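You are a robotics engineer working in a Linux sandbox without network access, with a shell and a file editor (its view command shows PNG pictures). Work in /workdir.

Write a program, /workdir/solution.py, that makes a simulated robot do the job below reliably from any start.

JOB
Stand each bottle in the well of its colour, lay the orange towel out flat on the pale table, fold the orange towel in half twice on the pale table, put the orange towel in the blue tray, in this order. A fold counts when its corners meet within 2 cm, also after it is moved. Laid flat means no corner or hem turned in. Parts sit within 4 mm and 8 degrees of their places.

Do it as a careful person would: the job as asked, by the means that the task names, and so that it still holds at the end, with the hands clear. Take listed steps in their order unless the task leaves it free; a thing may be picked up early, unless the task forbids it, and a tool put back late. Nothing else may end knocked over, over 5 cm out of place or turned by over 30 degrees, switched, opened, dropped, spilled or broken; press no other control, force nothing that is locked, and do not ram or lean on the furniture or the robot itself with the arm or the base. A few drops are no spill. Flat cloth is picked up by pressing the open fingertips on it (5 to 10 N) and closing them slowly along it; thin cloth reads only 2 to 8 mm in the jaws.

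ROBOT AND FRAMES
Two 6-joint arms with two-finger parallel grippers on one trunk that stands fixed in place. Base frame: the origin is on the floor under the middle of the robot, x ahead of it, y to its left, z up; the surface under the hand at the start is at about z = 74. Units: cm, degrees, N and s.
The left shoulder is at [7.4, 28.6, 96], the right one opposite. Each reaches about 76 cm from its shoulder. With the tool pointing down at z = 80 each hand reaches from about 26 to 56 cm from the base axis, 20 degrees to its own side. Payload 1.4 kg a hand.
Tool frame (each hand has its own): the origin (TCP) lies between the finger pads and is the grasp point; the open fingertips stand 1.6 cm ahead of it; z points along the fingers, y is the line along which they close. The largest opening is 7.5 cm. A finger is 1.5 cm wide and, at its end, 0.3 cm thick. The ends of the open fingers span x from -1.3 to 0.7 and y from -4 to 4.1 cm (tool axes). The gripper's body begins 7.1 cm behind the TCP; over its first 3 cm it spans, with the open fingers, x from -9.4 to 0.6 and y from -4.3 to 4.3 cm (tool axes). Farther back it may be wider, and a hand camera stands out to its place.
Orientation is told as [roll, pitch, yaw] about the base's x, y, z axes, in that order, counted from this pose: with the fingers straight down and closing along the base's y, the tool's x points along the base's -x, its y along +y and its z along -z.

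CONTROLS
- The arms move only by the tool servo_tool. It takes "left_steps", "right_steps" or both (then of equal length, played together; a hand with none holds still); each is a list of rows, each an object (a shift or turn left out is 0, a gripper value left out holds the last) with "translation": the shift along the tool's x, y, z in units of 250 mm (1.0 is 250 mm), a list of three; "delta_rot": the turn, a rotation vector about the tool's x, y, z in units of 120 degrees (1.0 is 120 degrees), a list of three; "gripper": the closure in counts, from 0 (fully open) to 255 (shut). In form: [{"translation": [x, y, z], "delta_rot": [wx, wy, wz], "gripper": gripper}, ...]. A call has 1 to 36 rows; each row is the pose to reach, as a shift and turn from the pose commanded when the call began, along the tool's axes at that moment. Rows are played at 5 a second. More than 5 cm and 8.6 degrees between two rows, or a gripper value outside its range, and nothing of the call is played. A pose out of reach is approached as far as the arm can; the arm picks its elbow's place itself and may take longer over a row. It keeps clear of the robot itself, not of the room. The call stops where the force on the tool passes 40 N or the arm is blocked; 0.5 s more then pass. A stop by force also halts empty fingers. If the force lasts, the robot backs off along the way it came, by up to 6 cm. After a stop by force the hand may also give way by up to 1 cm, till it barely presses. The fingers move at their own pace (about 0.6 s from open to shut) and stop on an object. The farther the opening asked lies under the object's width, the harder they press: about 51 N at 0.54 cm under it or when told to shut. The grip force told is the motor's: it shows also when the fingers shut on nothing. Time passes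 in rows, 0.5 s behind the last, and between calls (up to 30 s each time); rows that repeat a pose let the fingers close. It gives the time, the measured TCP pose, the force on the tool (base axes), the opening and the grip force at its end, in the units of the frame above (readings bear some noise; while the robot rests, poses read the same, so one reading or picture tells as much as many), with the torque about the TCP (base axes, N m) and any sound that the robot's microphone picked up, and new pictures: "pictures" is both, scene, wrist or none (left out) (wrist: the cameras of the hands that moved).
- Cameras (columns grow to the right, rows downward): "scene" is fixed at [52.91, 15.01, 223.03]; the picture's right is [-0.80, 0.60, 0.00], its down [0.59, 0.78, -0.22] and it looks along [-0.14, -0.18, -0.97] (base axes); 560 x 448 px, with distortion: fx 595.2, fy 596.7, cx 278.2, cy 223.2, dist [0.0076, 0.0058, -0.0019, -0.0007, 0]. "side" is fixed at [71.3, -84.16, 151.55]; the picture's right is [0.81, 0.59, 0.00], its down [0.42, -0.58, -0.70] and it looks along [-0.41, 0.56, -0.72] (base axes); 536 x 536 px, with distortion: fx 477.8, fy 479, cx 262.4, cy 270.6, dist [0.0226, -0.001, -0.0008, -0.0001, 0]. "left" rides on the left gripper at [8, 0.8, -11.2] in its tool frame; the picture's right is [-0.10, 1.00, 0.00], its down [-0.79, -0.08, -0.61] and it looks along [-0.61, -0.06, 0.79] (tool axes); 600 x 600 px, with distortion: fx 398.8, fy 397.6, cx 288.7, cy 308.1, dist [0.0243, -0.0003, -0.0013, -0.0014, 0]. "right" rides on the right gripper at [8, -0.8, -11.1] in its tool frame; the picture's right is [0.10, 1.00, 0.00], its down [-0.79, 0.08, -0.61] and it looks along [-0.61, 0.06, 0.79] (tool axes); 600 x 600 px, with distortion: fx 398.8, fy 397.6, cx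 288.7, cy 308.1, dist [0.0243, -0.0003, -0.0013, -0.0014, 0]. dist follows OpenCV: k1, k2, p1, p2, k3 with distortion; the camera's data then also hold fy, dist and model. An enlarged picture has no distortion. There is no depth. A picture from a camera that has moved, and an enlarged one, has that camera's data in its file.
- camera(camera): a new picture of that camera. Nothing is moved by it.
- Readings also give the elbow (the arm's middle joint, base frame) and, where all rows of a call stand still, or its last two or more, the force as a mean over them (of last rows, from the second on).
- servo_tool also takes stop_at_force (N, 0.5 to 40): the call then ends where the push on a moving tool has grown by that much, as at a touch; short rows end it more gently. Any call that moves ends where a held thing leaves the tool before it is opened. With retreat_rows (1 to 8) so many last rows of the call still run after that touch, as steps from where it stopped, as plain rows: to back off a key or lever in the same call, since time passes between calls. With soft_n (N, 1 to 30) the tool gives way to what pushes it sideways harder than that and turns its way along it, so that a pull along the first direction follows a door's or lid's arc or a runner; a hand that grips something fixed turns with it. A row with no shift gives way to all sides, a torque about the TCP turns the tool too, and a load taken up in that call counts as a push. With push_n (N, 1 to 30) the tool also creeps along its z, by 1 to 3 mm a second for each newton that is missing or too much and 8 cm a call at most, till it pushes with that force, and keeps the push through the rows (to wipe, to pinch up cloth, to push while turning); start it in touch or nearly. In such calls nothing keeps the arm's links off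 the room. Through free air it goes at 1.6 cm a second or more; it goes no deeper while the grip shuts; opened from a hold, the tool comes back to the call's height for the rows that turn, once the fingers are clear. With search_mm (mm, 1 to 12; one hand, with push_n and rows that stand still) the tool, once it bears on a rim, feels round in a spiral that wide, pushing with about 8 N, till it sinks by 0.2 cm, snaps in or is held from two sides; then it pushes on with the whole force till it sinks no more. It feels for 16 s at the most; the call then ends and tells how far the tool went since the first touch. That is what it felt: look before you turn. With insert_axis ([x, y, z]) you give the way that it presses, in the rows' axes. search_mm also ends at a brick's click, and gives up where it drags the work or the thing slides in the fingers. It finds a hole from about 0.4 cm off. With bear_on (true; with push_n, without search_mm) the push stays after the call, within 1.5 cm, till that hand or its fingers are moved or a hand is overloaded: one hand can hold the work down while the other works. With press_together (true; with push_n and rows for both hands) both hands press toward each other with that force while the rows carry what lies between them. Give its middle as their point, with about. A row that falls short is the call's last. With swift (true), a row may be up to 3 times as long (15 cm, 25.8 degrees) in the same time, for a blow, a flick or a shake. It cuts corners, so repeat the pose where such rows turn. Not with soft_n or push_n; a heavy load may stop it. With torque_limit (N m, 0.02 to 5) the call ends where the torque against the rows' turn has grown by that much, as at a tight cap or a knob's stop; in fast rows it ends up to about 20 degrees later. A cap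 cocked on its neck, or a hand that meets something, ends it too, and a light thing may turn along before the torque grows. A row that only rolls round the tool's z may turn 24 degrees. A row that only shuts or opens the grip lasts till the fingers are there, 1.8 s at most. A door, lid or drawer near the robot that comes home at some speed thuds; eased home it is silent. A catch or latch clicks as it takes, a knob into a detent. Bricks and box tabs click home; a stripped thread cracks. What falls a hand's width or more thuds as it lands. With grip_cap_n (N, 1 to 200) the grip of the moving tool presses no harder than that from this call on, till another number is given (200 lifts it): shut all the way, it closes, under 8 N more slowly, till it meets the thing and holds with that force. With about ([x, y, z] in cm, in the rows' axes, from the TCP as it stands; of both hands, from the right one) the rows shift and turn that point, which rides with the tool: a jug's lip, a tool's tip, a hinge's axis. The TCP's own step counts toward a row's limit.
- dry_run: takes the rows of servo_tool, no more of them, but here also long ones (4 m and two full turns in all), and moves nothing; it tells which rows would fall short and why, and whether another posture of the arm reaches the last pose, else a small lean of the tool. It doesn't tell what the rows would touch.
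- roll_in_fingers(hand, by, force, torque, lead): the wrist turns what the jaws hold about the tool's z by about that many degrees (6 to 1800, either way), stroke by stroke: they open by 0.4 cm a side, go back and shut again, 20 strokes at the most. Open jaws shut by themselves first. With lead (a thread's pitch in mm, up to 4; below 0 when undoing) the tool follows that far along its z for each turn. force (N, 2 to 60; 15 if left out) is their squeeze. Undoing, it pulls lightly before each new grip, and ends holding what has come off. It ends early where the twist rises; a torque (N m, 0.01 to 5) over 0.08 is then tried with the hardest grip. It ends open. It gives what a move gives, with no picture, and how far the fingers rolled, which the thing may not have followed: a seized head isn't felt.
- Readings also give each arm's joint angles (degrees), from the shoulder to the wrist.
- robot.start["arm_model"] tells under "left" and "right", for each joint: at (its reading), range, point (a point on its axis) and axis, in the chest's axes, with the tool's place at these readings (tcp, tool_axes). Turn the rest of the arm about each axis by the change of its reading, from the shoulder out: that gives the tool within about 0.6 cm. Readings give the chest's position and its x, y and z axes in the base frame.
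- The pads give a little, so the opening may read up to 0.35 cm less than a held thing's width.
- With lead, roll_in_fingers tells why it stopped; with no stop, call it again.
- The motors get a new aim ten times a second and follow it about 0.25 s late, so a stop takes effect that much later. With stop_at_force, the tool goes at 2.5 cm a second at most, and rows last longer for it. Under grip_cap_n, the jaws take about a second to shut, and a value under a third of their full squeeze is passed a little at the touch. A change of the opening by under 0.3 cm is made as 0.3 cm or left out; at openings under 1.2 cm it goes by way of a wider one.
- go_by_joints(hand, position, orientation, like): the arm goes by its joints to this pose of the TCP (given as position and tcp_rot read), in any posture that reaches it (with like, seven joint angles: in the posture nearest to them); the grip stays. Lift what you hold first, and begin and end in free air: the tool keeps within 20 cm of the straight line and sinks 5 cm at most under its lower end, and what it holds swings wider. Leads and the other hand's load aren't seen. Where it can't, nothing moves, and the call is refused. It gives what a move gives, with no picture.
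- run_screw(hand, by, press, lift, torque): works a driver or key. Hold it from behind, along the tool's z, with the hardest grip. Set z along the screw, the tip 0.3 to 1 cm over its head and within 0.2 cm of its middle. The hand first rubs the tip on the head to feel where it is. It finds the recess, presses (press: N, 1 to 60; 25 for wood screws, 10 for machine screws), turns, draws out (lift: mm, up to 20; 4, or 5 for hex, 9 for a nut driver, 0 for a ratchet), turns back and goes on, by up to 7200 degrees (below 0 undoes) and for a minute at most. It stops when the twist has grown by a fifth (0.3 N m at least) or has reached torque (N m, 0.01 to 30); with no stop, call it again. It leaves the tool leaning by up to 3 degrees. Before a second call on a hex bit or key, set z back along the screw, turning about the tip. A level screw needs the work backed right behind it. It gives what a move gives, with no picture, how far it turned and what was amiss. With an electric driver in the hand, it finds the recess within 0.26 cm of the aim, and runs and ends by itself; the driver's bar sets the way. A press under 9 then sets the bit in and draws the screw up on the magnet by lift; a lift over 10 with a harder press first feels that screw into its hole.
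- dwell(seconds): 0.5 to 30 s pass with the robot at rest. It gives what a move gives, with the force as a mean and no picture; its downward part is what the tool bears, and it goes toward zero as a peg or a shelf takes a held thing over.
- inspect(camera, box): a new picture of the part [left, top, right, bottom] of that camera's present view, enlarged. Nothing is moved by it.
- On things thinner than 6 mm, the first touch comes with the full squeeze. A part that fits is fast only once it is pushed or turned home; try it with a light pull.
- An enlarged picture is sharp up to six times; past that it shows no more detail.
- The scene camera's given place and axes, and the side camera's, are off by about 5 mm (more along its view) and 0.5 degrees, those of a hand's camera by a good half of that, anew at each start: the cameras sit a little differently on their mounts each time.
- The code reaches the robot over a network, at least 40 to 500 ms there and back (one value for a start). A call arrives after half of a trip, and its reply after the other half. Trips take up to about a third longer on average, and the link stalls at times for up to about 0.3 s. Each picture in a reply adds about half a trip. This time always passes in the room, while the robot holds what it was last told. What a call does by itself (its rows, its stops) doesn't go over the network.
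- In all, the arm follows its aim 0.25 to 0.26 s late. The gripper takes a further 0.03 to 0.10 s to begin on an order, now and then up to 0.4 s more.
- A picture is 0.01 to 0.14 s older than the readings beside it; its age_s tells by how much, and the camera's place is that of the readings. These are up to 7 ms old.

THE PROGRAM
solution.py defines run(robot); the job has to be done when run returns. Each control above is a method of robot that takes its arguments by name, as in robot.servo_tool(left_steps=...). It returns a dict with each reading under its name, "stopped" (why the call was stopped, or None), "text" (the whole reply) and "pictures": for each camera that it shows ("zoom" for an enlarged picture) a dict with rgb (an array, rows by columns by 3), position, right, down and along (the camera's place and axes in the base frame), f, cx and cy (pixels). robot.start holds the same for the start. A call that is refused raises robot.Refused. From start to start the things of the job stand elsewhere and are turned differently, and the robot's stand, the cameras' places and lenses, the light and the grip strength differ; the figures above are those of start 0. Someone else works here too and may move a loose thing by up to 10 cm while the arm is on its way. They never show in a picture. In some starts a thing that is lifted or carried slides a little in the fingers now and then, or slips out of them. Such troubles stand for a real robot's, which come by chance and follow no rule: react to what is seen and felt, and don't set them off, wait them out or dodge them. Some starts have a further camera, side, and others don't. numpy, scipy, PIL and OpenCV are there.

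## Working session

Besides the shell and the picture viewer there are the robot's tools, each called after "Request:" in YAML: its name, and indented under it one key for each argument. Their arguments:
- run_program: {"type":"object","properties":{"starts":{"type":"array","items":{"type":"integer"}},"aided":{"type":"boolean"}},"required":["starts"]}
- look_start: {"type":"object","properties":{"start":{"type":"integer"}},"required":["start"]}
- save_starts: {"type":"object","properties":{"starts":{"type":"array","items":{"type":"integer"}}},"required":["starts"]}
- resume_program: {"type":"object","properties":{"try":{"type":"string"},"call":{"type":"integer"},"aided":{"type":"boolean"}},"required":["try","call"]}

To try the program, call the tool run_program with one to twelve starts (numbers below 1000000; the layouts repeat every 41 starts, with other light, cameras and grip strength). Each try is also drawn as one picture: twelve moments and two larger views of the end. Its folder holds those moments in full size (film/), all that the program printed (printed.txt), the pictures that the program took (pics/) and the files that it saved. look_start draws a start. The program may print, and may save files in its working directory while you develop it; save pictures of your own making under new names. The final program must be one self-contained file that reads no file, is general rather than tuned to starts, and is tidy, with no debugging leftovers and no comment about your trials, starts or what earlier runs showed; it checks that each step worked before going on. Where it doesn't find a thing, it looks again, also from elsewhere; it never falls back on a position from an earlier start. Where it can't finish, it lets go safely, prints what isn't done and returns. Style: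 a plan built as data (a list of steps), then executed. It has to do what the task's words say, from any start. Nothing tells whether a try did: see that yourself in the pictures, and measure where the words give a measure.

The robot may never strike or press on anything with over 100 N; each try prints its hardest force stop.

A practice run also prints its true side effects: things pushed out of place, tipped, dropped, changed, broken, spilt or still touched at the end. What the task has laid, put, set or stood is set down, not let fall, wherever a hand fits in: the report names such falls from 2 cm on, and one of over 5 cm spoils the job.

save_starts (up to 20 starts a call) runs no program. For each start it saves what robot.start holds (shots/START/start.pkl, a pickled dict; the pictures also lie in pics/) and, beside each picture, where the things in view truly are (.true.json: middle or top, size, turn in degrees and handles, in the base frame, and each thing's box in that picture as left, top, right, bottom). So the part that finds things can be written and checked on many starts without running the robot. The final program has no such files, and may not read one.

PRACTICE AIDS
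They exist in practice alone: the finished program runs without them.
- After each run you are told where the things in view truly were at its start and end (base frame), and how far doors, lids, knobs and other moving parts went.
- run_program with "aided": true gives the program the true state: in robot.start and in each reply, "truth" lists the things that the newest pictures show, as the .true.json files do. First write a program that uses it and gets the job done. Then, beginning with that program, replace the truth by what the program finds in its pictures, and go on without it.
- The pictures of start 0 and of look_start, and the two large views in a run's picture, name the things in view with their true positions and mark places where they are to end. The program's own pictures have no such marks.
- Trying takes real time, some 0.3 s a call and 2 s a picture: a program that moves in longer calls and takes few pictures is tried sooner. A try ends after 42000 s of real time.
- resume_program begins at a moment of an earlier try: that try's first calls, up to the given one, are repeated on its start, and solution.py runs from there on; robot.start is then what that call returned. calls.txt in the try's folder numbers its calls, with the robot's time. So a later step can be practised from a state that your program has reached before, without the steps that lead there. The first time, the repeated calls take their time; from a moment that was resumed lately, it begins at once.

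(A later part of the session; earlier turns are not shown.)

```bash
cd /workdir; python3 dev/t1.py 091 | cut -c1-420; grep -v " mv " runs/091_start105/log.txt | grep -n -E "STAND|INSERT|TROUBLE|bottle red|before grip|lowered" | head -70 | cut -c1-170
```

```text
091_start105 b b b !stopped in row 3 (left hand): th b !stopped in row 4 (left hand): th b !stopped in row 18 (left hand): t b !stopped in row 4 (right hand): t b b b !the red bottle is not in sight b !the red bottle is not in sight b !the red bottle is not in sight b !the red bottle is not in sight b !the red bottle is not in sight b !the red bottle is not in sight b !the red bottle is not in sight b !the red bottle

091_start106 b b b b b ROOM@226[145] FLAT@249[158] L50 S26 shake FLAT@370[198] draw_ FLAT@419[216] shake FLAT@465[234] L51 S26 shake FLAT@574[273] !the towel's corners are out of r FLAT@581[278] slide FLAT@603[287] draw_ F1@652[305] gap0.79 F2@693[323] gap1.0 FETCH@731[341] slide FETCH@752[350] PUT@778[362] BACK@820[382] END 844 

091_start107 b b b b b FLAT@214[165] L40 L50 S30 shake FLAT@384[234] L51 S23 shake FLAT@490[275] L53 S26 shake FLAT@591[316] draw_ F1@637[334] gap0.64 F2@673[352] gap1.1 FETCH@705[370] PUT@729[382] BACK@763[401] END 784 

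091_start108 b b b b b ROOM@182[139] FLAT@204[152] L48 S25 shake FLAT@318[193] draw_ F1@365[211] gap1.08 F2@405[229] gap1.96 FLAT@439[247] L30 !the left hand missed the hanging FLAT@626[321] L49 S23 shake FLAT@731[362] draw_ F1@778[380] gap1.11 F2@819[398] gap1.24 FETCH@852[416] PUT@876[428] BACK@911[447] END 931 

091_start109 b b b b !stopped in row 4 (left hand): th b !stopped in row 3 (left hand): th b b ROOM@282[214] FLAT@301[227] L25 L49 S24 shake FLAT@496[309] draw_ F1@537[327] gap0.74 F2@571[345] gap1.6 FETCH@601[363] PUT@623[375] BACK@654[394] END 674 

091_start110 b b b b !the yellow bottle is not where i b b FLAT@270[194] L46 S26 shake FLAT@388[236] draw_ F1@434[254] gap0.79 F2@471[272] gap0.91 FETCH@503[290] PUT@526[302] BACK@560[321] END 581 

091_start111 b b b b b ROOM@268[171] FLAT@292[184] L49 S26 shake FLAT@412[226] draw_ F1@462[244] gap0.51 F2@505[262] gap0.73 FETCH@541[280] PUT@566[292] BACK@604[311] END 628 

091_start123 b b b b b FLAT@238[176] L46 S28 shake FLAT@351[217] !the towel's corners are out of r FLAT@356[222] slide FLAT@380[231] draw_ F1@425[249] gap1.82 FLAT@462[267] L48 S24 shake FLAT@567[308] draw_ F1@613[326] gap1.7 F2@650[344] gap1.7 FETCH@684[362] PUT@710[374] BACK@745[393] END 771 

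091_start124 b b b b b !stopped in row 5 (left hand): th b !stopped in row 4 (left hand): th b FLAT@312[193] L50 S25 shake FLAT@427[233] draw_ F1@476[251] gap0.78 F2@514[269] gap1.27 FETCH@550[287] PUT@576[299] BACK@613[318] END 635 

091_start125 b b b b !the left hand missed the purple b b ROOM@299[173] FLAT@324[186] L50 S25 shake FLAT@438[225] draw_ F1@488[243] gap2.2 FLAT@530[261] L48 S19 L48 S18 L48 S17 L48 S20 shake FLAT@860[378] !the towel's corners are out of r FLAT@867[383] slide FLAT@891[392] L50 S24 shake FLAT@1006[432] draw_ F1@1057[450] gap0.49 F2@1099[468] gap0.8 FETCH@1142[486] PUT@1169[498] BACK@1209[517] END 1234 

091_start126 b b b b b !stopped in row 4 (left hand): th b FLAT@195[148] L51 S26 shake FLAT@297[188] draw_ F1@341[206] gap0.77 F2@376[224] gap0.87 FETCH@405[242] PUT@427[254] BACK@459[273] END 480 

091_start127 b b b b b FLAT@229[166] L48 S25 shake FLAT@335[206] L52 !no tip of the towel is in reach FLAT@408[237] L45 !no tip of the towel is in reach FLAT@508[278] L51 S24 shake FLAT@615[318] draw_ F1@661[336] gap0.6 F2@698[354] gap0.8 FETCH@731[372] PUT@755[384] BACK@789[403] END 811 

12:[25 35s] bottle red [27.2  25.95 75.45] [-1.    0.03  0.  ]
22:[25 35s] INSERT purple 1.17 left [ 0.  0. -1.] 5.0
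24:[27 44s] before grip purple [ 0.1  -0.02  0.  ]
28:[37 59s] lowered 1.42 [0.1  0.02 1.48]
29:[38 61s] lowered -0.1 [ 0.09  0.01 -0.1 ]
31:[42 65s] INSERT yellow 1.23 left [ 0.  0. -1.] 5.0
33:[44 71s] before grip yellow [-0.04 -0.19  0.  ]
37:[53 86s] lowered 1.44 [-0.02 -0.07  1.5 ]
38:[54 87s] lowered -0.1 [ 0.09 -0.05 -0.09]
40:[58 92s] INSERT blue 1.49 left [ 0.  0. -1.] 5.0
42:[60 94s] before grip blue [0.16 0.09 0.  ]
43:[63 101s] TROUBLE stopped in row 3 (left hand): the held thing left the tool; the commanded pose is now the measured one 
48:[68 104s] bottle red [27.16 25.91 75.45] [-1.    0.03  0.  ]
54:[68 104s] STAND red 3.16 left [ 0.97 -0.    0.26] 5.0 [42.   33.   75.45] False
56:[70 112s] before grip red [-0.01  0.15  0.  ]
57:[77 126s] lowered 1.13 [-0.99 -0.1  -0.12]
58:[78 127s] lowered -0.1 [-0.76 -0.03  0.06]
59:[82 133s] STAND red 1.26 left [ 0.74 -0.   -0.67] 5.0 [35.  15.  74.9] True
61:[85 138s] before grip red [-0.27  0.07  0.  ]
62:[88 145s] TROUBLE stopped in row 4 (left hand): the held thing left the tool; the commanded pose is now the measured one 
67:[93 150s] bottle red [44.33 32.93 75.45] [-1.    0.01  0.  ]
73:[93 150s] STAND red 1.24 left [ 0.74 -0.   -0.67] 5.0 [35.  15.  74.9] True
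75:[96 159s] before grip red [0.05 0.14 0.  ]
76:[101 175s] TROUBLE stopped in row 18 (left hand): the held thing left the tool; the commanded pose is now the measured one 
85:[117 205s] STAND blue 8.37 left [0.78 0.22 0.59] 5.0 [29.   -2.   75.45] False
87:[121 217s] before grip blue [0.1  0.25 0.  ]
88:[127 231s] lowered 0.96 [-1.06 -0.35  0.1 ]
89:[128 233s] lowered -0.1 [-0.95  0.21  1.23]
90:[132 238s] STAND blue 2.75 right [ 0.74 -0.   -0.67] 5.0 [32. -3. 74.] True
92:[136 248s] before grip blue [ 0.41 -0.45  0.  ]
93:[141 262s] TROUBLE stopped in row 4 (right hand): the held thing left the tool; the commanded pose is now the measured one 
102:[158 296s] STAND green 2.07 left [ 0.97 -0.    0.26] 5.0 [42.   33.   75.45] False
104:[161 308s] before grip green [-0.06  0.07  0.  ]
105:[168 321s] lowered 1.11 [-1.15  0.17  0.02]
106:[169 322s] lowered -0.1 [-0.65  0.18  0.78]
107:[173 328s] STAND green 0.82 left [ 0.74 -0.   -0.67] 5.0 [32.  18.  74.9] True
109:[176 333s] before grip green [-1.09 -0.1   0.  ]
110:[182 347s] lowered 0.99 [ 0.26 -0.18  1.27]
111:[183 348s] lowered -0.1 [ 1.03 -0.02  1.15]
112:[187 353s] INSERT green 1.84 left [-0.17  0.04 -0.98] 5.0
114:[189 360s] before grip green [-0.03 -0.37  0.  ]
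118:[201 377s] lowered 1.39 [-0.02 -0.02  1.46]
119:[202 378s] lowered -0.1 [ 0.02 -0.04 -0.04]
121:[206 382s] STAND blue 3.08 right [ 0.81  0.   -0.59] 5.0 [35.   6.  74.9] True
123:[209 393s] before grip blue [ 0.14 -0.08  0.  ]
124:[215 408s] lowered 1.0 [ 0.77 -0.47  1.58]
125:[219 413s] INSERT blue 1.52 left [-0.17  0.   -0.98] 5.0
127:[222 423s] before grip blue [0.49 0.37 0.  ]
131:[231 437s] lowered 1.42 [0.1  0.01 1.68]
132:[232 439s] lowered -0.1 [ 0.11 -0.01  0.01]
139:[247 465s] TROUBLE the red bottle is not in sight 
149:[275 528s] TROUBLE the red bottle is not in sight 
159:[303 591s] TROUBLE the red bottle is not in sight 
169:[331 654s] TROUBLE the red bottle is not in sight 
179:[359 716s] TROUBLE the red bottle is not in sight 
189:[387 779s] TROUBLE the red bottle is not in sight 
196:[408 826s] bottle red [41.92 22.34 74.9 ] [0. 0. 1.]
197:[408 826s] INSERT red 3.46 left [ 0.  0. -1.] 5.0
198:[410 832s] TROUBLE the red bottle is not in sight 
208:[437 893s] TROUBLE the red bottle is not in sight 
218:[465 955s] TROUBLE the red bottle is not in sight 
228:[493 1018s] TROUBLE the red bottle is not in sight 
238:[521 1080s] TROUBLE the red bottle is not in sight 
248:[549 1143s] TROUBLE the red bottle is not in sight 
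258:[577 1206s] TROUBLE the red bottle is not in sight 
268:[605 1269s] TROUBLE the red bottle is not in sight 
278:[633 1331s] TROUBLE the red bottle is not in sight 
288:[661 1393s] TROUBLE the red bottle is not in sight 
298:[689 1456s] TROUBLE the red bottle is not in sight 
308:[717 1518s] TROUBLE the red bottle is not in sight 
```

```bash
cd /workdir; python3 dev/u1.py 091 | paste - - | sed -E 's/ +/ /g' | cut -c1-200; python3 dev/h7.py 091 | cut -c1-200 | head -30
```

```text
091/106 [] 362 [ 52.1 -17.6] lean 0.43 0.19 drag 1.56 1.26 jaw [1.22, 1.43] 	 L[ 0.3 0.2][ 0.3 0.2] 0.4 R[ 0.3 -0.6][ 0.0 0.0] 0.7 -> L[ 1.3 -0.5][ 1.3 -0.5] 1.4 R[ 0.2 -0.5][ 0.0 0.0] 0.5 
091/107 [] 382 [47.8 -8.3] lean 0.08 0.03 drag 0.8 -0.35 jaw [1.29, 1.35] 	 L[ 0.3 -0.7][ 0.0 0.0] 0.7 R[-0.1 0.3][-0.1 0.3] 0.3 -> L[ 0.1 -0.6][ 0.0 0.0] 0.6 R[-0.3 0.5][-0.3 0.5] 0.6 
091/108 [] 428 [ 47.6 -13.0] lean 0.21 0.09 drag 1.07 -0. jaw [1.55, 1.46] 	 L[ 0.0 -0.8][ 0.0 0.0] 0.8 R[-0.0 -0.2][ 0.0 0.0] 0.2 -> L[ 0.1 -0.3][ 0.0 0.0] 0.3 R[-0.0 -0.3][ 0.0 0.0] 0.3 
091/109 [] 375 [47.7 -5.4] lean 0.09 0.02 drag 0.2 0.28 jaw [1.57, 1.25] 	 L[-0.4 -0.4][ 1.4 -0.8] 1.8 R[-0.4 0.4][ 0.0 0.0] 0.6 -> L[-0.5 -0.0][ 0.8 -0.5] 1.4 R[-0.3 0.2][ 0.6 -0.5] 1.1 
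091/110 [] 302 [ 48.1 -10.1] lean 0.1 0.01 drag 0.05 -0.55 jaw [0.99, 1.03] 	 L[ 0.4 -0.8][ 0.0 0.0] 0.9 R[-0.4 0.3][ 0.0 0.0] 0.5 -> L[ 1.8 -0.7][ 1.8 -0.7] 1.9 R[ 0.3 0.6][ 0.3 0.6] 0.7 
091/111 [] 292 [ 49.1 -11.3] lean 0.19 0. drag 0.63 -0.44 jaw [1.39, 1.42] 	 L[ 0.2 -0.2][ 0.0 0.0] 0.3 R[-0.0 -0.1][ 0.0 0.0] 0.1 -> L[ 0.2 -0.2][ 0.2 -0.2] 0.3 R[-0.2 -0.3][ 0.0 0.0] 0.4 
091/123 [] 374 [ 48.0 -11.0] lean 0.21 -0.01 drag 0.41 -0.43 jaw [0.89, 1.41] 	 L[ 0.5 -1.5][ 0.0 0.0] 1.6 R[-1.1 0.9][ 0.0 0.0] 1.4 -> L[ 1.2 -0.6][ 1.2 -0.6] 1.3 R[-0.5 1.1][-0.5 1.1] 1.2 
091/124 [] 299 [ 48.4 -12.8] lean 0.2 0. drag 0.48 0.22 jaw [1.29, 1.23] 	 L[-0.5 -0.2][ 0.0 0.0] 0.5 R[-0.3 0.4][-0.3 0.4] 0.5 -> L[-0.3 0.0][ 0.5 -0.4] 0.9 R[-0.4 0.1][ 0.0 0.0] 0.4 
091/125 [] 498 [ 48.4 -15.3] lean 0.29 0.01 drag 1.12 -0.77 jaw [0.88, 1.37] 	 L[-0.1 -0.6][ 0.0 0.0] 0.6 R[-0.7 -0.1][ 0.0 0.0] 0.7 -> L[ 0.6 -0.1][ 0.6 -0.1] 0.6 R[-0.4 -0.2][ 0.0 0.0] 0.4 
091/126 [] 254 [ 47.5 -17.3] lean 0.2 0.11 drag 0.29 -0.04 jaw [1.3, 1.25] 	 L[-0.6 -0.1][ 0.0 0.0] 0.6 R[-0.3 -0.6][-0.2 0.2] 0.8 -> L[-0.0 0.1][-0.0 0.1] 0.1 R[-0.2 -0.1][-0.1 0.7] 0.8 
091/127 [] 384 [ 49.4 -11.6] lean 0.19 0. drag 0.53 -0.21 jaw [1.57, 1.53] 	 L[-0.1 -0.3][ 0.0 0.0] 0.3 R[-0.6 -0.2][ 0.0 0.0] 0.6 -> L[-0.2 -0.1][ 0.0 0.0] 0.2 R[-0.6 -0.2][ 0.0 0.0] 0.6 
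091_start106 149 157 blue tray [ 44.3 -46.4  75.7 -89. ] -> [ 44.3 -52.   75.7 -89. ]
091_start106 353 361 blue tray [ 44.4 -52.2  75.7 -89. ] -> [  31.8  -22.3   75.7 -174. ]
091_start106 385 393 blue tray [  31.8  -22.3   75.7 -174. ] -> [ 43.5 -46.1  75.7 -91. ]
091_start107 373 381 blue tray [  40.7  -45.    75.7 -103. ] -> [ 26.7  -9.6  75.7 175. ]
091_start107 404 412 blue tray [ 26.7  -9.6  75.7 175. ] -> [  39.9  -44.1   75.7 -105. ]
091_start108 144 151 blue tray [  33.5  -46.3   75.7 -109. ] -> [  32.8  -49.1   75.7 -109. ]
091_start108 419 427 blue tray [  32.8  -49.2   75.7 -109. ] -> [ 26.5 -19.8  75.7 179. ]
091_start108 450 458 blue tray [ 26.5 -19.8  75.7 179. ] -> [  32.4  -46.1   75.7 -109. ]
091_start109 218 226 blue tray [  37.2  -36.5   75.7 -114. ] -> [  35.1  -41.9   75.7 -113. ]
091_start109 366 374 blue tray [  35.1  -41.9   75.7 -113. ] -> [ 26.   -7.6  75.7 178. ]
091_start109 397 405 blue tray [ 26.   -7.6  75.7 178. ] -> [  36.7  -35.8   75.7 -115. ]
091_start110 293 301 blue tray [ 35.6 -43.   75.7 -82. ] -> [ 24.9 -12.3  75.7 180. ]
091_start110 324 332 blue tray [ 24.9 -12.3  75.7 180. ] -> [ 35.8 -42.5  75.7 -82. ]
091_start111 175 183 blue tray [ 37.3 -38.7  75.7 -84. ] -> [ 38.1 -45.7  75.7 -84. ]
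091_start111 283 291 blue tray [ 38.1 -45.7  75.7 -84. ] -> [  28.2  -14.5   75.7 -180. ]
091_start111 314 322 blue tray [  28.2  -14.5   75.7 -180. ] -> [ 36.7 -38.4  75.7 -86. ]
091_start123 365 373 blue tray [ 32.7 -46.   75.7 -68. ] -> [  26.6  -18.5   75.7 -178. ]
091_start123 396 404 blue tray [  26.6  -18.5   75.7 -178. ] -> [ 32.3 -45.7  75.7 -70. ]
091_start124 290 298 blue tray [ 41.8 -51.8  75.7 -81. ] -> [  27.7  -16.3   75.7 -178. ]
091_start124 321 329 blue tray [  27.7  -16.3   75.7 -178. ] -> [ 40.6 -51.6  75.7 -83. ]
091_start125 177 185 blue tray [  39.4  -49.1   75.7 -108. ] -> [  39.   -51.5   75.7 -108. ]
091_start125 489 497 blue tray [  39.   -51.5   75.7 -108. ] -> [  27.1  -21.4   75.7 -180. ]
091_start125 520 528 blue tray [  27.1  -21.3   75.7 -180. ] -> [  38.4  -48.6   75.7 -109. ]
091_start126 245 253 blue tray [  47.6  -54.4   75.7 -116. ] -> [ 27.  -19.2  75.7 178. ]
091_start126 276 284 blue tray [ 27.  -19.2  75.7 178. ] -> [  46.7  -53.7   75.7 -117. ]
091_start127 375 383 blue tray [  39.5  -53.4   75.7 -112. ] -> [ 28.9 -14.   75.7 180. ]
091_start127 406 414 blue tray [ 28.9 -14.   75.7 180. ] -> [  38.8  -52.9   75.7 -114. ]
```

```bash
cd /workdir; ls runs | tail -15; grep -n " mv \|call" runs/091_start105/log.txt | sed -n 80,110p | cut -c1-260
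```

```text
090_start97
090_start98
090_start99
091_start105
091_start106
091_start107
091_start108
091_start109
091_start110
091_start111
091_start123
091_start124
091_start125
091_start126
091_start127
163:[107 186s]    mv l tip [ 30.71  23.55 102.95] err [ 0.06  0.15 -0.17] 0.33 F [ 2.1 -0.3  1.3] w 3.9   
164:[109 189s]    mv l tip [ 22.38  10.33 102.85] err [-0.01 -0.12 -0.27] 0.36 F [ 0.  1. -1.] w 3.9   
165:[111 196s]    mv l tip [ 22.48  28.21 143.72] err [ 0.29 -0.1  -0.2 ] 0.53 F [-0.4 -1.1  0.4] w 3.9   
166:[112 199s]    mv r tip [ 29.84 -38.78 102.55] err [-0.13 -0.06 -0.57] 0.45 F [-0.9  1.5 -0.2] w 3.9   
167:[114 202s]    mv r tip [ 30.84 -23.37 103.3 ] err [0.21 0.03 0.18] 0.16 F [-0.6  0.  -1. ] w 3.9   
168:[116 205s]    mv r tip [ 22.57 -10.26 103.39] err [0.18 0.2  0.27] 0.22 F [ 0.2 -1.   0.5] w 3.9   
171:[118 211s]    mv r tip [ 22.83 -49.84  98.3 ] err [0.13 0.09 0.27] 0.32 F [-1.5  2.8 -1.7] w 3.9   
172:[119 215s]    mv l tip [32.96 39.29 89.29] err [ 0.19  0.   -0.03] 0.27 F [ 1.8 -1.2  1.3] w 4.99   
173:[120 217s]    mv l tip [32.65 39.28 78.37] err [-0.12 -0.   -0.01] 0.21 F [-1.  -0.3  1.7] w 4.99   
176:[122 219s]    mv l tip [32.8  39.67 75.16] err [-0.07  0.12  0.28] 0.62 F [-7.1 -7.  21.7] w 4.94   
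177:[123 222s]    mv l tip [33.07 39.67 74.96] err [0.19 0.13 0.07] 0.49 F [0.5 0.7 3.1] w 2.73 {'grip_cap_n': 40}  
178:[124 223s]    mv l tip [32.77 39.64 88.98] err [-0.09  0.11 -0.33] 0.33 F [ 2.6 -1.3 -0.5] w 2.73   
179:[125 228s]    mv l tip [29.06 -4.28 89.19] err [ 0.05  0.07 -0.08] 0.31 F [-0.3  0.4 -0.1] w 2.73   
180:[126 230s]    mv l tip [28.77 -4.6  76.04] err [-0.23 -0.01 -0.09] 0.41 F [ 1.2 -0.3  0.6] w 2.73   
181:[127 231s]    mv l tip [28.96 -4.7  75.16] err [-0.04 -0.1   0.08] 0.2 F [-1.2  1.   2.2] w 2.73   
183:[128 233s]    mv l tip [29.46 -5.85 75.02] err [ 0.47 -1.21  1.11] 3.19 F [ 0.   1.3 13.7] w 2.73   
185:[129 234s]    mv l tip [29.34 -5.55 75.25] err [ 0.35 -0.91  0.49] 2.6 F [ 1.  -1.7 -0.4] w 2.73   
186:[130 235s]    mv l tip [29.03 -4.81 74.85] err [ 0.03 -0.19  0.12] 0.77 F [-1.7  1.7  1.9] w 3.93 {'grip_cap_n': 200}  
187:[131 236s]    mv l tip [28.78 -4.6  79.01] err [-0.22  0.01 -0.21] 0.11 F [ 0.6 -0.6 -2.2] w 3.93   
188:[132 238s]    mv l tip [29.11 -4.66 87.7 ] err [ 0.11 -0.04 -0.3 ] 0.27 F [-1.5  1.4 -0.5] w 3.93   
190:[133 242s]    mv l tip [ 22.19  28.37 143.82] err [-0.01  0.08 -0.09] 0.44 F [-0.1 -1.5 -0.9] w 3.93   
191:[134 247s]    mv r tip [28.75 -5.83 89.64] err [-0.1  -0.03  0.23] 0.6 F [-0.8  0.   0.5] w 4.99   
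192:[135 248s]    mv r tip [28.92 -5.65 79.13] err [0.07 0.16 0.7 ] 0.3 F [-0.9 -0.4  1.1] w 4.99   
195:[137 251s]    mv r tip [29.08 -6.27 75.3 ] err [-0.16 -0.06  0.35] 1.57 F [-1.4 -8.7 18.5] w 4.94   
196:[138 253s]    mv r tip [29.34 -6.06 75.04] err [ 0.25  0.2  -0.26] 0.97 F [ 1.  -0.9  7.1] w 2.81 {'grip_cap_n': 40}  
197:[139 255s]    mv r tip [29.22 -6.25 88.84] err [-0.05  0.03 -0.57] 1.37 F [ 0.5  0.3 -1.2] w 2.81   
198:[140 260s]    mv r tip [31.56 -2.42 89.01] err [-0.19  0.14 -0.33] 0.65 F [ 2.4  0.9 -1.2] w 2.81   
199:[141 262s]    mv r tip [32.07 -2.01 79.48] err [0.29 0.59 0.66] 2.69 F [-0.8  0.   3.2] w 0.0  stopped in row 4 (right hand): the held thing left the tool; the commanded pose is now the measured one 
201:[142 264s]    mv l tip [ 22.15  28.42 143.85] err [-0.05  0.12 -0.06] 0.35 F [0.1 0.4 0.3] w 3.93 {'grip_cap_n': 200}  
202:[142 264s]    mv r tip [32.1  -2.06 79.37] err [ 0.03 -0.04 -0.11] 0.4 F [-1.3 -0.6  1.1] w 3.9 {'grip_cap_n': 200}  
203:[143 265s]    mv r tip [31.91 -1.96 87.78] err [-0.16  0.07 -0.21] 0.52 F [ 0.   0.8 -1. ] w 3.9   
```

```bash
cd /workdir; cat src/p5_bottles.py; cat src/p9_job.py
```

```text
# ---------------------------------------------------------------- bottles

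BOTTLE_SQUEEZE = 40
PAD = np.array([0.0, 0.0, 0.8])
YAWS = np.arange(0, 360, 15)

# The hand, the tool's pose in the bottle's frame, the jaws' opening and where the bottle goes.
Transfer = namedtuple("Transfer", "hand grip opening place")
Held = namedtuple("Held", "hand colour grip")


def joined(a, b):
    """Pose b, given in the frame of pose a, in the base frame."""
    return Pose(a.p + (a.R @ b.p[..., None])[..., 0], a.R @ b.R)


def inverted(pose):
    return Pose(-pose.p @ pose.R, pose.R.T)


def grip_at(height, R):
    return Pose(height * UP - R @ PAD, R)


def aloft(pose):
    return Pose(at_height(pose.p, TRAVEL_Z + 2.5), pose.R)


def view_of(rig, room, points):
    """A scene view of some points, with the arms out of the way."""
    raise_hands(rig, room.obstacles())
    clear_view(rig, points[points[:, 0] > 16], room.obstacles())
    return rig.look(points)


def views_from_elsewhere(rig, room):
    """Views of the table from each hand's camera, as its raised arm swings in from its own side."""
    raise_hands(rig, room.obstacles())
    for hand, side in HANDS.items():
        make_way(rig, opposite(hand), room.obstacles())
        for facing in (20, -15, -50):
            pose = forward(hand, [side * facing, -12, 100, 72, 0, 0])
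            if clearance(hand, pose, room.obstacles()) > 2:
                approach(rig, {hand: pose}, room.obstacles(), rest=1)
                yield rig.hand_view(hand)


def first_found(find, *series):
    """What find makes of the first view that serves, in one series of views after the other."""
    reason = None
    for view in itertools.chain(*series):
        try:
            return find(view)
        except Trouble as trouble:
            dbg("NOT FOUND", trouble)  #dbg
            reason = reason or trouble
    raise Trouble(reason)


def closer_views_of_holder(rig, room):
    if room.holder:
        yield view_of(rig, room, room.holder.pose.p + circle(21))
    for view in views_from_elsewhere(rig, room):
        with contextlib.suppress(Trouble):
            yield view_of(rig, room, find_holder(view).pose.p + circle(21))
            yield view


def search_table(rig, room):
    """Find the wall and the towel; gives points that take in the bottles and their holder."""
    clear_view(rig, Grid((17, -15), (55, 55), 4).points(), room.obstacles())
    view, points = rig.look(TABLE.corners()), TABLE.points()
    room.wall = room.wall or find_wall(view)

    def where(mask):
        return points[morph(mask_from_above(view, mask, TABLE), cv2.MORPH_OPEN, 2)][::7]

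    room.cloth = where(coloured(view, "orange") & broad_patches(view, "orange"))
    white = (norm(tint(view)) < 0.12) & (view.rgb[..., 1] * view.balance[1] > 100)
    things = where(np.any([coloured(view, colour) for colour in COLOURS] + [white], axis=0)
                   & ~broad_patches(view, "pale blue"))
    things = things[np.all((things[:, :2] > [16, -35]) & (things[:, :2] < 72), axis=1)
                    & (local(room.wall, things)[:, 1] < -0.8) & ~behind_arms(rig, things)]
    return (things[:, None] + circle(5, count=8)).reshape(-1, 3) if len(things) else BENCH.corners()


def survey_bench(rig, room):
    """Find the holder, the board and the bottles; empty hands look for those that the scene view lacks."""
    raise_hands(rig, room.obstacles())
    if len(room.bottles) < len(COLOURS):
        extent = search_table(rig, room)
    else:
        extent = np.vstack([bottle.p + circle(11, count=8) for bottle in room.bottles.values()]
                           + [placed(room.holder.pose, rectangle(34, 16)), placed(room.board, rectangle(34, 27))])
    view = view_of(rig, room, extent)
    room.holder = first_found(find_holder, [view], closer_views_of_holder(rig, room))
    room.board, room.bottles = find_board(rig.look_around(room.holder.pose.p, 28), room.holder), {}
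    dbg("board", room.board.p, bearing(room.board.R[:, 0]))  #dbg
    for view in itertools.chain([view], views_from_elsewhere(rig, room)):
        for colour in COLOURS:
            if colour not in room.bottles and not (room.held and colour == room.held.colour):
                with contextlib.suppress(Trouble):
                    room.bottles[colour] = find_bottle(room, colour, view)
        if room.held or len(room.bottles) == len(COLOURS):
            break


def reach_cost(rig, hand, poses, obstacles, opening):
    """The cost of coming down to these poses from above."""
    rise = aloft(poses).p - poses.p
    return sum(weight * awkwardness(rig, hand, shifted(poses, share * rise), obstacles, opening)
               for share, weight in ((0, 1), (0.35, 0.2), (1, 0.5)))


def plan_transfer(rig, room, colour, leans, spins, height, places, place_costs=0.0):
    """The cost of the easiest way to take a bottle to one of these places, and that way."""
    obstacles, openings, plans = room.obstacles(but=[colour]), (5.0, 3.8), []
    for hand, lean in itertools.product(HANDS, leans):
        grips = grip_at(height, attitude(spins, lean))
        picks = joined(room.bottles[colour], grips)
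        taking = np.array([reach_cost(rig, hand, picks, obstacles, opening) + 5 - opening
                           for opening in openings])
        if np.isinf(taking.min()):
            continue
        ends = joined(places, chosen(grips, 0))
        total = (taking[..., None] + reach_cost(rig, hand, ends, obstacles, 3.9) + place_costs
                 + (norm(inverse(hand, picks)[:, None] - inverse(hand, ends)) / 200) ** 2)
        wide, k, m = np.unravel_index(total.argmin(), total.shape)
        place = joined(chosen(ends, m), inverted(chosen(grips, k)))
        plans.append((total.min() + ((lean - np.median(leans)) / 25) ** 2 + 2 * (hand == "right"),
                      Transfer(hand, chosen(grips, k), openings[wide], place)))
    return min(plans, key=itemgetter(0), default=(np.inf, None))


def colourless(view):
    """Where a view shows the dark fingers, deep shade or a label."""
    dark = (view.rgb * view.balance).max(-1) < 75
    return morph(dark | (norm(tint(view)) < 0.17), cv2.MORPH_OPEN, 2)


def see_bottle(view, room, colour):
    """The pose of a resting bottle in a hand camera's view."""
    guess = room.bottles[colour]
    region = np.vstack([circle(BOTTLE_RADIUS + 3, z) for z in (-2, BOTTLE_HEIGHT + 2)])
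    others = [morph(coloured(view, other), cv2.MORPH_OPEN, 7) for other in COLOURS if other != colour]
    others, blank = np.any(others, axis=0), colourless(view)
    seen = fit_bottle(view, colour, room.holder, placed(guess, region),
                      lambda mask: refit_bottle(view, mask, guess, others | blank & ~mask))
    dbg("before grip", colour, seen.p - guess.p)  #dbg
    return seen


def holds_bottle(rig, room):
    return bool(room.held) and 2.3 < rig.arms[room.held.hand].opening < 3.2


def fetch_bottle(rig, room, colour, transfer):
    """Pick a bottle up and bring it high over its place."""
    hand, bottle = transfer.hand, room.bottles[colour]
    make_way(rig, opposite(hand), room.obstacles())
    pick = joined(bottle, transfer.grip)
    approach(rig, {hand: aloft(pick)}, room.obstacles(), opening=transfer.opening)
    if not rig.arms[hand].camera.shows(local(aloft(pick), placed(bottle, BOTTLE)), 25).all():
        rig.go(hand, shifted(pick, (5.5 if stands(bottle) else 3.5) * UP))
    seen = see_bottle(rig.hand_view(hand), room, colour)
    pick = joined(seen, transfer.grip)
    gap = clearance(hand, pick, room.obstacles(but=[colour]), transfer.opening)
    if norm(seen.p - bottle.p) > 3 or min(gap + 0.5, rig.arms[hand].slack(pick)) < 0:
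        raise Trouble(f"the {colour} bottle is not where it was")
    descend(rig, hand, pick, 0.3)
    rig.set_jaws([hand], 0.0, rest=2, grip_cap_n=BOTTLE_SQUEEZE)
    if rig.arms[hand].opening > 2.9:
        rig.call("dwell", seconds=0.7)
    room.held = Held(hand, colour, joined(inverted(seen), rig.arms[hand].pose))
    if not holds_bottle(rig, room):
        room.missed[colour, stands(bottle)] += 1
        raise Trouble(f"the {hand} hand missed the {colour} bottle")
    del room.bottles[colour], room.missed[colour, True], room.missed[colour, False]
    rig.go(hand, shifted(pick, 1.5 * UP), aloft(pick))
    approach(rig, {hand: aloft(joined(transfer.place, transfer.grip))}, room.obstacles())


def held_pose(rig, room):
    if not holds_bottle(rig, room):
        raise Trouble(f"the {room.held.colour} bottle has left the {room.held.hand} hand")
    return joined(rig.arms[room.held.hand].pose, inverted(room.held.grip))


def lower_bottle(rig, room, place, up):
    """Lower the held bottle to the level of a place or to a touch; gives how far it stays above."""
    hand, arm = room.held.hand, rig.arms[room.held.hand]
    above = (held_pose(rig, room).p - place.p) @ up
    for level in np.linspace(above, -0.1, 2 + int(max(above, 0) / 1.6))[1:]:
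        stopped = rig.move({hand: [shifted(arm.aim, (level - above) * up)]}, speed=3, loaded=True)
        above = (held_pose(rig, room).p - place.p) @ up
        dbg("lowered", level, local(place, held_pose(rig, room).p))  #dbg
        if above > level + (0.25 if arm.force[2] > 7 else 0.45):
            if not stopped:
                rig.move({hand: [shifted(arm.aim, (above - level - 0.1) * up)]}, loaded=True)
            break
    return above


def release_bottle(rig, room, place):
    hand, room.bottles[room.held.colour] = room.held.hand, place
    rig.set_jaws([hand], 3.9, grip_cap_n=200, loaded=True)
    room.held = None
    rig.move({hand: [shifted(rig.arms[hand].aim, z * UP) for z in (1.5, 4.5)]})
    raise_hands(rig, room.obstacles(), [hand])


def set_bottle_down(rig, room, place):
    descend(rig, room.held.hand, shifted(joined(place, room.held.grip), 1.2 * UP), 0.5)
    lower_bottle(rig, room, shifted(place, -0.9 * UP), UP)
    release_bottle(rig, room, place)


def sight_well(rig, room):
    """Fit the holder in the hand's camera, from where the hand and its load do not hide the well."""
    hand, colour, _ = room.held
    view, start = rig.hand_view(hand), rig.arms[hand].aim
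    shifts = combinations(*[(0, -3, 3, -6, 6, -9, 9)] * 2, (0, 5)).T
    ring = placed(room.over_well(colour, 0), circle(RING_RADIUS))
    load = np.vstack([placed(held_pose(rig, room), BOTTLE), rig.arms[hand].tip])
    rows = view.pixel(ring - shifts[:, None])[..., 1]
    seen = (view.shows(ring - shifts[:, None], 10) & (rows < view.pixel(load)[:, 1].min())).mean(1)
    if seen[0] < 0.6:
        poses = Pose(start.p + shifts, np.tile(start.R, (len(shifts), 1, 1)))
        cost = awkwardness(rig, hand, poses, room.obstacles(), 3.0) + norm(shifts) - 40 * seen
        rig.go(hand, chosen(poses, cost.argmin()))
        view = rig.hand_view(hand)
        rig.go(hand, start)
    room.refit_holder(view)


def insert_bottle(rig, room, colour):
    """Take a standing bottle to its well, and see that it stands there."""
    over_well = partial(room.over_well, colour)
    cost, transfer = plan_transfer(rig, room, colour, range(-50, 51, 10), YAWS, 4.4,
                                   stacked([over_well(-WELL_DEPTH, yaw) for yaw in YAWS]))
    if np.isinf(cost):
        raise Trouble(f"no grip takes the {colour} bottle to its well")
    hand, arm = transfer.hand, rig.arms[transfer.hand]
    facing = bearing(transfer.place.R[:, 0] @ room.holder.pose.R)
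    dbg("INSERT", colour, cost, hand, transfer.grip.R[:, 2], transfer.opening)  #dbg
    fetch_bottle(rig, room, colour, transfer)
    sight_well(rig, room)
    descend(rig, hand, joined(over_well(1.2, facing), room.held.grip), 0.5)
    with contextlib.suppress(Trouble):
        room.refit_holder(rig.hand_view(hand))
    rig.settle(hand, joined(over_well(0.6, facing), room.held.grip), 0.1)
    dbg("aligned", local(over_well(0), held_pose(rig, room).p))  #dbg
    seat, up = over_well(-WELL_DEPTH), room.holder.pose.R[:, 2]
    if lower_bottle(rig, room, seat, up) > 0.5:
        rig.move({hand: [arm.aim]}, rest=2, push_n=6, search_mm=6,
                 insert_axis=(-up @ arm.aim.R).tolist())
        dbg("SEARCHED", local(over_well(0), held_pose(rig, room).p))  #dbg
    # A bottle that has slid down in the fingers meets the well's bottom early.
    if local(seat, held_pose(rig, room).p)[2] > WELL_DEPTH - 0.6:
        raise Trouble(f"the {colour} bottle does not go into its well")
    release_bottle(rig, room, seat)
    if not shows_seated(rig.hand_view(hand), room, colour):
        survey_bench(rig, room)


def free_places(room, colour, near, upright):
    """Poses in which a bottle can be put down with room around it, and a cost for each."""
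    radius = BOTTLE_RADIUS if upright else BOTTLE_HEIGHT / 2
    spots = Grid((23, -6), (52, 56), 3).points().reshape(-1, 3)
    grounds = room.ground(spots[:, None] + circle(radius + 1.2, count=12))
    spots = at_height(spots, grounds[:, 0])
    gap = np.min([box_distance(box, spots + 2 * UP) for box in room.obstacles(but=[colour, "board"])]
                 + [room.off_towel(spots)], axis=0)
    cost = 4 * np.clip(1 - (gap - radius) / 7, 0, 1) ** 2 + (norm(spots - near) / 40) ** 2
    # What gets under the plate that bears the arms is out of reach for good.
    cost += 3 * np.clip((33 - spots[:, 0]) / 10, 0, 1) * np.clip((42 - spots[:, 1]) / 10, 0, 1)
    fit = (np.ptp(grounds, axis=1) == 0) & (gap > radius + 1.5)
    spot, yaw = combinations(np.flatnonzero(fit), YAWS[::2]).astype(int)
    if upright:
        return Pose(spots[spot], turn_by(yaw[:, None] * UP)), cost[spot]
    return lying_pose(spots[spot], yaw), cost[spot]


def park_bottle(rig, room):
    """Put the held bottle down on a free place, standing if the grip allows that."""
    hand, colour, grip = room.held
    for upright in (True, False):
        places, costs = free_places(room, colour, room.holder.pose.p, upright)
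        costs += reach_cost(rig, hand, joined(places, grip), room.obstacles(), 3.9)
        if np.isfinite(costs).any():
            place = chosen(places, costs.argmin())
            approach(rig, {hand: aloft(joined(place, grip))}, room.obstacles())
            set_bottle_down(rig, room, place)
            return
    raise Trouble(f"there is no place to put the {colour} bottle down")


def part_bottles(rig, room, colour):
    """Open the fingers in the groove between a lying bottle and its neighbour."""
    middles = {name: placed(bottle, 3 * UP) for name, bottle in room.bottles.items()
               if not stands(bottle)}
    pair = sorted(middles, key=lambda name: norm(middles[name] - middles[colour]))[:2]
    groove = np.mean([middles[name] for name in pair], axis=0) + 1.05 * UP
    flip, lean = combinations((0, 180), range(-40, 41, 10))
    poses = tip_pose(groove, attitude(bearing(room.bottles[colour].R[:, 2]) + flip, lean))
    costs = {hand: awkwardness(rig, hand, poses, room.obstacles(but=pair), 3.0) + (lean / 25) ** 2
             for hand in HANDS}
    hand = min(HANDS, key=lambda name: costs[name].min())
    if not 2 < norm(middles[pair[0]] - middles[pair[-1]]) < 4.8 or np.isinf(costs[hand].min()):
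        raise Trouble(f"the {colour} bottle lies where no hand can take it")
    pose = chosen(poses, costs[hand].argmin())
    make_way(rig, opposite(hand), room.obstacles())
    approach(rig, {hand: aloft(pose)}, room.obstacles(), opening=0.0)
    descend(rig, hand, shifted(pose, 1.2 * UP), 0.2)
    pose = shifted(rig.arms[hand].aim, -1.2 * UP)
    rig.go(hand, pose, opening=[0, 0, 1.3, 1.7, 2.1, 2.5, 2.9], loaded=True)
    rig.hand_view(hand)  #dbg
    rig.go(hand, aloft(pose))
    survey_bench(rig, room)


def plan_righting(rig, room, colour):
    """How to stand a lying bottle on a free place, or else lay it where that can be done.

    In a tight spot, the hand may take it near either end, and tilt aside as far as the table lets it.
    """
    def best(leans, heights, tilts, places, costs):
        few = np.argsort(costs)[:900]
        return min((plan_transfer(rig, room, colour, sign * leans, np.add(spin, tilts), height,
                                  chosen(places, few), costs[few])
                    for sign, spin in ((1, 0), (-1, 180)) for height in heights), key=itemgetter(0))

    near = room.bottles[colour].p
    cost, transfer = best(np.arange(36, 61, 6), [4.4], [0], *free_places(room, colour, near, True))
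    if cost < 12:
        return cost, transfer
    places, costs = free_places(room, colour, near, False)
    costs += 2 * np.min([reach_cost(rig, hand, joined(places, grip_at(4.4, R)),
                                    room.obstacles(but=[colour]), 5.0) + (hand == "right")
                         for hand in HANDS for R in (attitude(0, 54), attitude(180, -48))], axis=0)
    cost, transfer = best(np.arange(60, 121, 15), [3.0], [0], places, costs)
    if np.isfinite(cost):
        return cost, transfer
    return best(np.arange(36, 145, 6), [1.8, 4.4], [0, 16, -16], places, costs)


def seat_bottle(rig, room, colour):
    """Stand a bottle in its well, by way of other places if it lies."""
    for _ in range(4):
        if colour not in room.bottles:
            room.bottles[colour] = first_found(partial(find_bottle, room, colour), views_from_elsewhere(rig, room))
        if room.seated(colour):
            return
        if stands(room.bottles[colour]):
            insert_bottle(rig, room, colour)
            return
        cost, transfer = plan_righting(rig, room, colour)
        if np.isinf(cost):
            dbg("PART", colour)  #dbg
            part_bottles(rig, room, colour)
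        else:
            dbg("STAND", colour, cost, transfer.hand, transfer.grip.R[:, 2], transfer.opening, transfer.place.p, stands(transfer.place))  #dbg
            fetch_bottle(rig, room, colour, transfer)
            set_bottle_down(rig, room, transfer.place)


def all_seated(room):
    return all(map(room.seated, COLOURS))


def seat_next_bottle(rig, room):
    """A well by the wall comes first, then standing bottles, then those with few neighbours."""
    def rank(colour):
        bottle = room.bottles.get(colour)
        if not bottle:
            return 9
        if local(room.wall, room.over_well(colour, 0).p)[1] > -7.5:
            return -1
        return 0 if stands(bottle) else sum(norm(other.p - bottle.p) < 4.5
                                            for other in room.bottles.values())

    if room.held:
        raise Trouble(f"the {room.held.colour} bottle is still in hand")
    colour = min(itertools.filterfalse(room.seated, COLOURS),
                 key=lambda colour: (room.tries[colour] // 2, rank(colour)))
    room.tries[colour] += 1
    seat_bottle(rig, room, colour)
    if all_seated(room):
        survey_bench(rig, room)


# ---------------------------------------------------------------- the job

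# act makes one attempt and looks at its outcome, and done judges that outcome. After a mishap,
# recover puts down what the hands hold and looks afresh. needs is the step whose outcome this one
# builds on, and after are steps that go before it but that it can do without. No attempt begins
# later than until (seconds).
Step = namedtuple("Step", "name act done recover attempts needs after until", defaults=[None, (), np.inf])


def recover_bottles(rig, room):
    if not holds_bottle(rig, room):
        room.held = None
        rig.set_jaws(HANDS, 3.9, grip_cap_n=200)
    survey_bench(rig, room)
    if room.held:
        park_bottle(rig, room)


def recover_towel(rig, room):
    """Lay down whatever cloth the hands still hold, and look at it afresh."""
    tips = {hand: rig.arms[hand].tip for hand in holding(rig)}
    top = max((tip[2] for tip in tips.values()), default=TABLE_Z)
    tips = {hand: tip for hand, tip in tips.items() if tip[2] > top - 12}
    with contextlib.suppress(Trouble):
        for hand in set(HANDS) - set(tips):
            rig.set_jaws([hand], 5.0, rest=2)
            raise_hands(rig, room.obstacles(), [hand])
            if top > TABLE_Z + 24:
                make_way(rig, hand, room.obstacles())
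        if tips:
            way = placed(plan_lane(room.obstacles())[1], [30, 0, 0]) - np.mean(list(tips.values()), 0)
            way *= top > TABLE_Z + 24
            carry(rig, [({hand: Pose(at_height(tip + along * way, tip[2] + down * (TABLE_Z + 3.5 - tip[2])),
                                     rig.arms[hand].aim.R) for hand, tip in tips.items()}, 40)
                        for along, down in ((0.7, 0.3), (1, 1))], room.obstacles(but=["tray"]), speed=12)
    rig.set_jaws(HANDS, 5.0)
    survey_towel(rig, room)


def empty_hands(rig, room):
    (recover_bottles if room.held else recover_towel)(rig, room)


def hands_are_clear(rig, room):
    return not room.held and all(arm.opening > 3 and arm.tip[2] > TRAVEL_Z - 3 for arm in rig.arms.values())


def build_plan(rig):
    """The steps of the job, in their order."""
    ready = Step("calibrate the arms and the cameras", calibrate, lambda room: room.calibrated,
                 lambda rig, room: raise_hands(rig, []), 3)
    bench = Step("find the bottles' holder", survey_bench, lambda room: room.holder,
                 recover_bottles, 3, ready)
    bottles = Step("stand each bottle in its well", seat_next_bottle, all_seated,
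                   recover_bottles, 30, bench)
    found = Step("find the towel and the tray", survey_towel, lambda room: room.towel and room.tray,
                 recover_towel, 3, bench)
    roomy = Step("make room for the towel", make_room, has_room, recover_towel, 8)
    flat = Step("lay the towel out flat", flatten_towel, lies_flat, recover_towel, 30,
                found, [bottles, roomy], until=2700)
    halved = Step("fold the towel in half", partial(fold_towel, FIRST_FOLD), is_halved,
                  recover_towel, 16, flat, [bottles])
    quartered = Step("fold the towel in half again", partial(fold_towel, SECOND_FOLD), is_quartered,
                     recover_towel, 12, halved)
    fetched = Step("bring the tray up to the towel", fetch_tray, partial(tray_is_near, rig),
                   recover_towel, 16, quartered)
    stowed = Step("put the towel in the tray", put_in_tray, is_stowed, recover_towel, 12,
                  fetched, [bottles])
    tidy = Step("put the tray back", lambda rig, room: move_tray(rig, room, room.tray_home),
                lambda room: not room.tray_home or tray_is_at(room, room.tray_home, 2.5), recover_towel, 6)
    clear = Step("leave the hands empty and clear", empty_hands, partial(hands_are_clear, rig), empty_hands, 2)
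    kept = Step("leave the towel in the tray with its corners within 2 cm", None,
                lambda room: is_stowed(room) and room.gap <= FOLD_TOLERANCE, None, 0)
    return [ready, bench, bottles, found, flat, halved, quartered, stowed, tidy, clear, kept]


def attempt(rig, room, name, action):
    """Run an action; gives what went wrong, if anything did."""
    try:
        action(rig, room)
    except Exception as trouble:
        print(f"{name}: {trouble}")
        dbg("TROUBLE", trouble, "" if isinstance(trouble, Trouble) else traceback.format_exc())  #dbg
        return str(trouble)
    return None


def carry_out(rig, room, step):
    """Attempt a step until it is done, making good the steps that go before it if need be."""
    while not step.done(room):
        spent = room.tries[step.name] >= step.attempts or rig.time > step.until
        if spent or step.needs and not carry_out(rig, room, step.needs):
            return False
        for earlier in step.after:
            carry_out(rig, room, earlier)
        room.tries[step.name] += 1
        dbg("STEP", step.name, room.tries[step.name]); dbg_cap(60 if "flat" in step.name else 200)  #dbg
        mishap, declined, rig.declined = attempt(rig, room, step.name, step.act), rig.declined, 0
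        for _ in range(3):
            if not mishap or not attempt(rig, room, step.name, step.recover):
                break
        rig.declined = declined + 1 if mishap == OUT_OF_REACH else 0
    return True


def run(robot):
    rig, room, undone = Rig(robot), Room(), []
    for step in build_plan(rig):
        if step.needs in undone or not carry_out(rig, room, step):
            undone.append(step)
    print("Not done: " + "; ".join(step.name for step in undone) if undone else "The job is done.")
```

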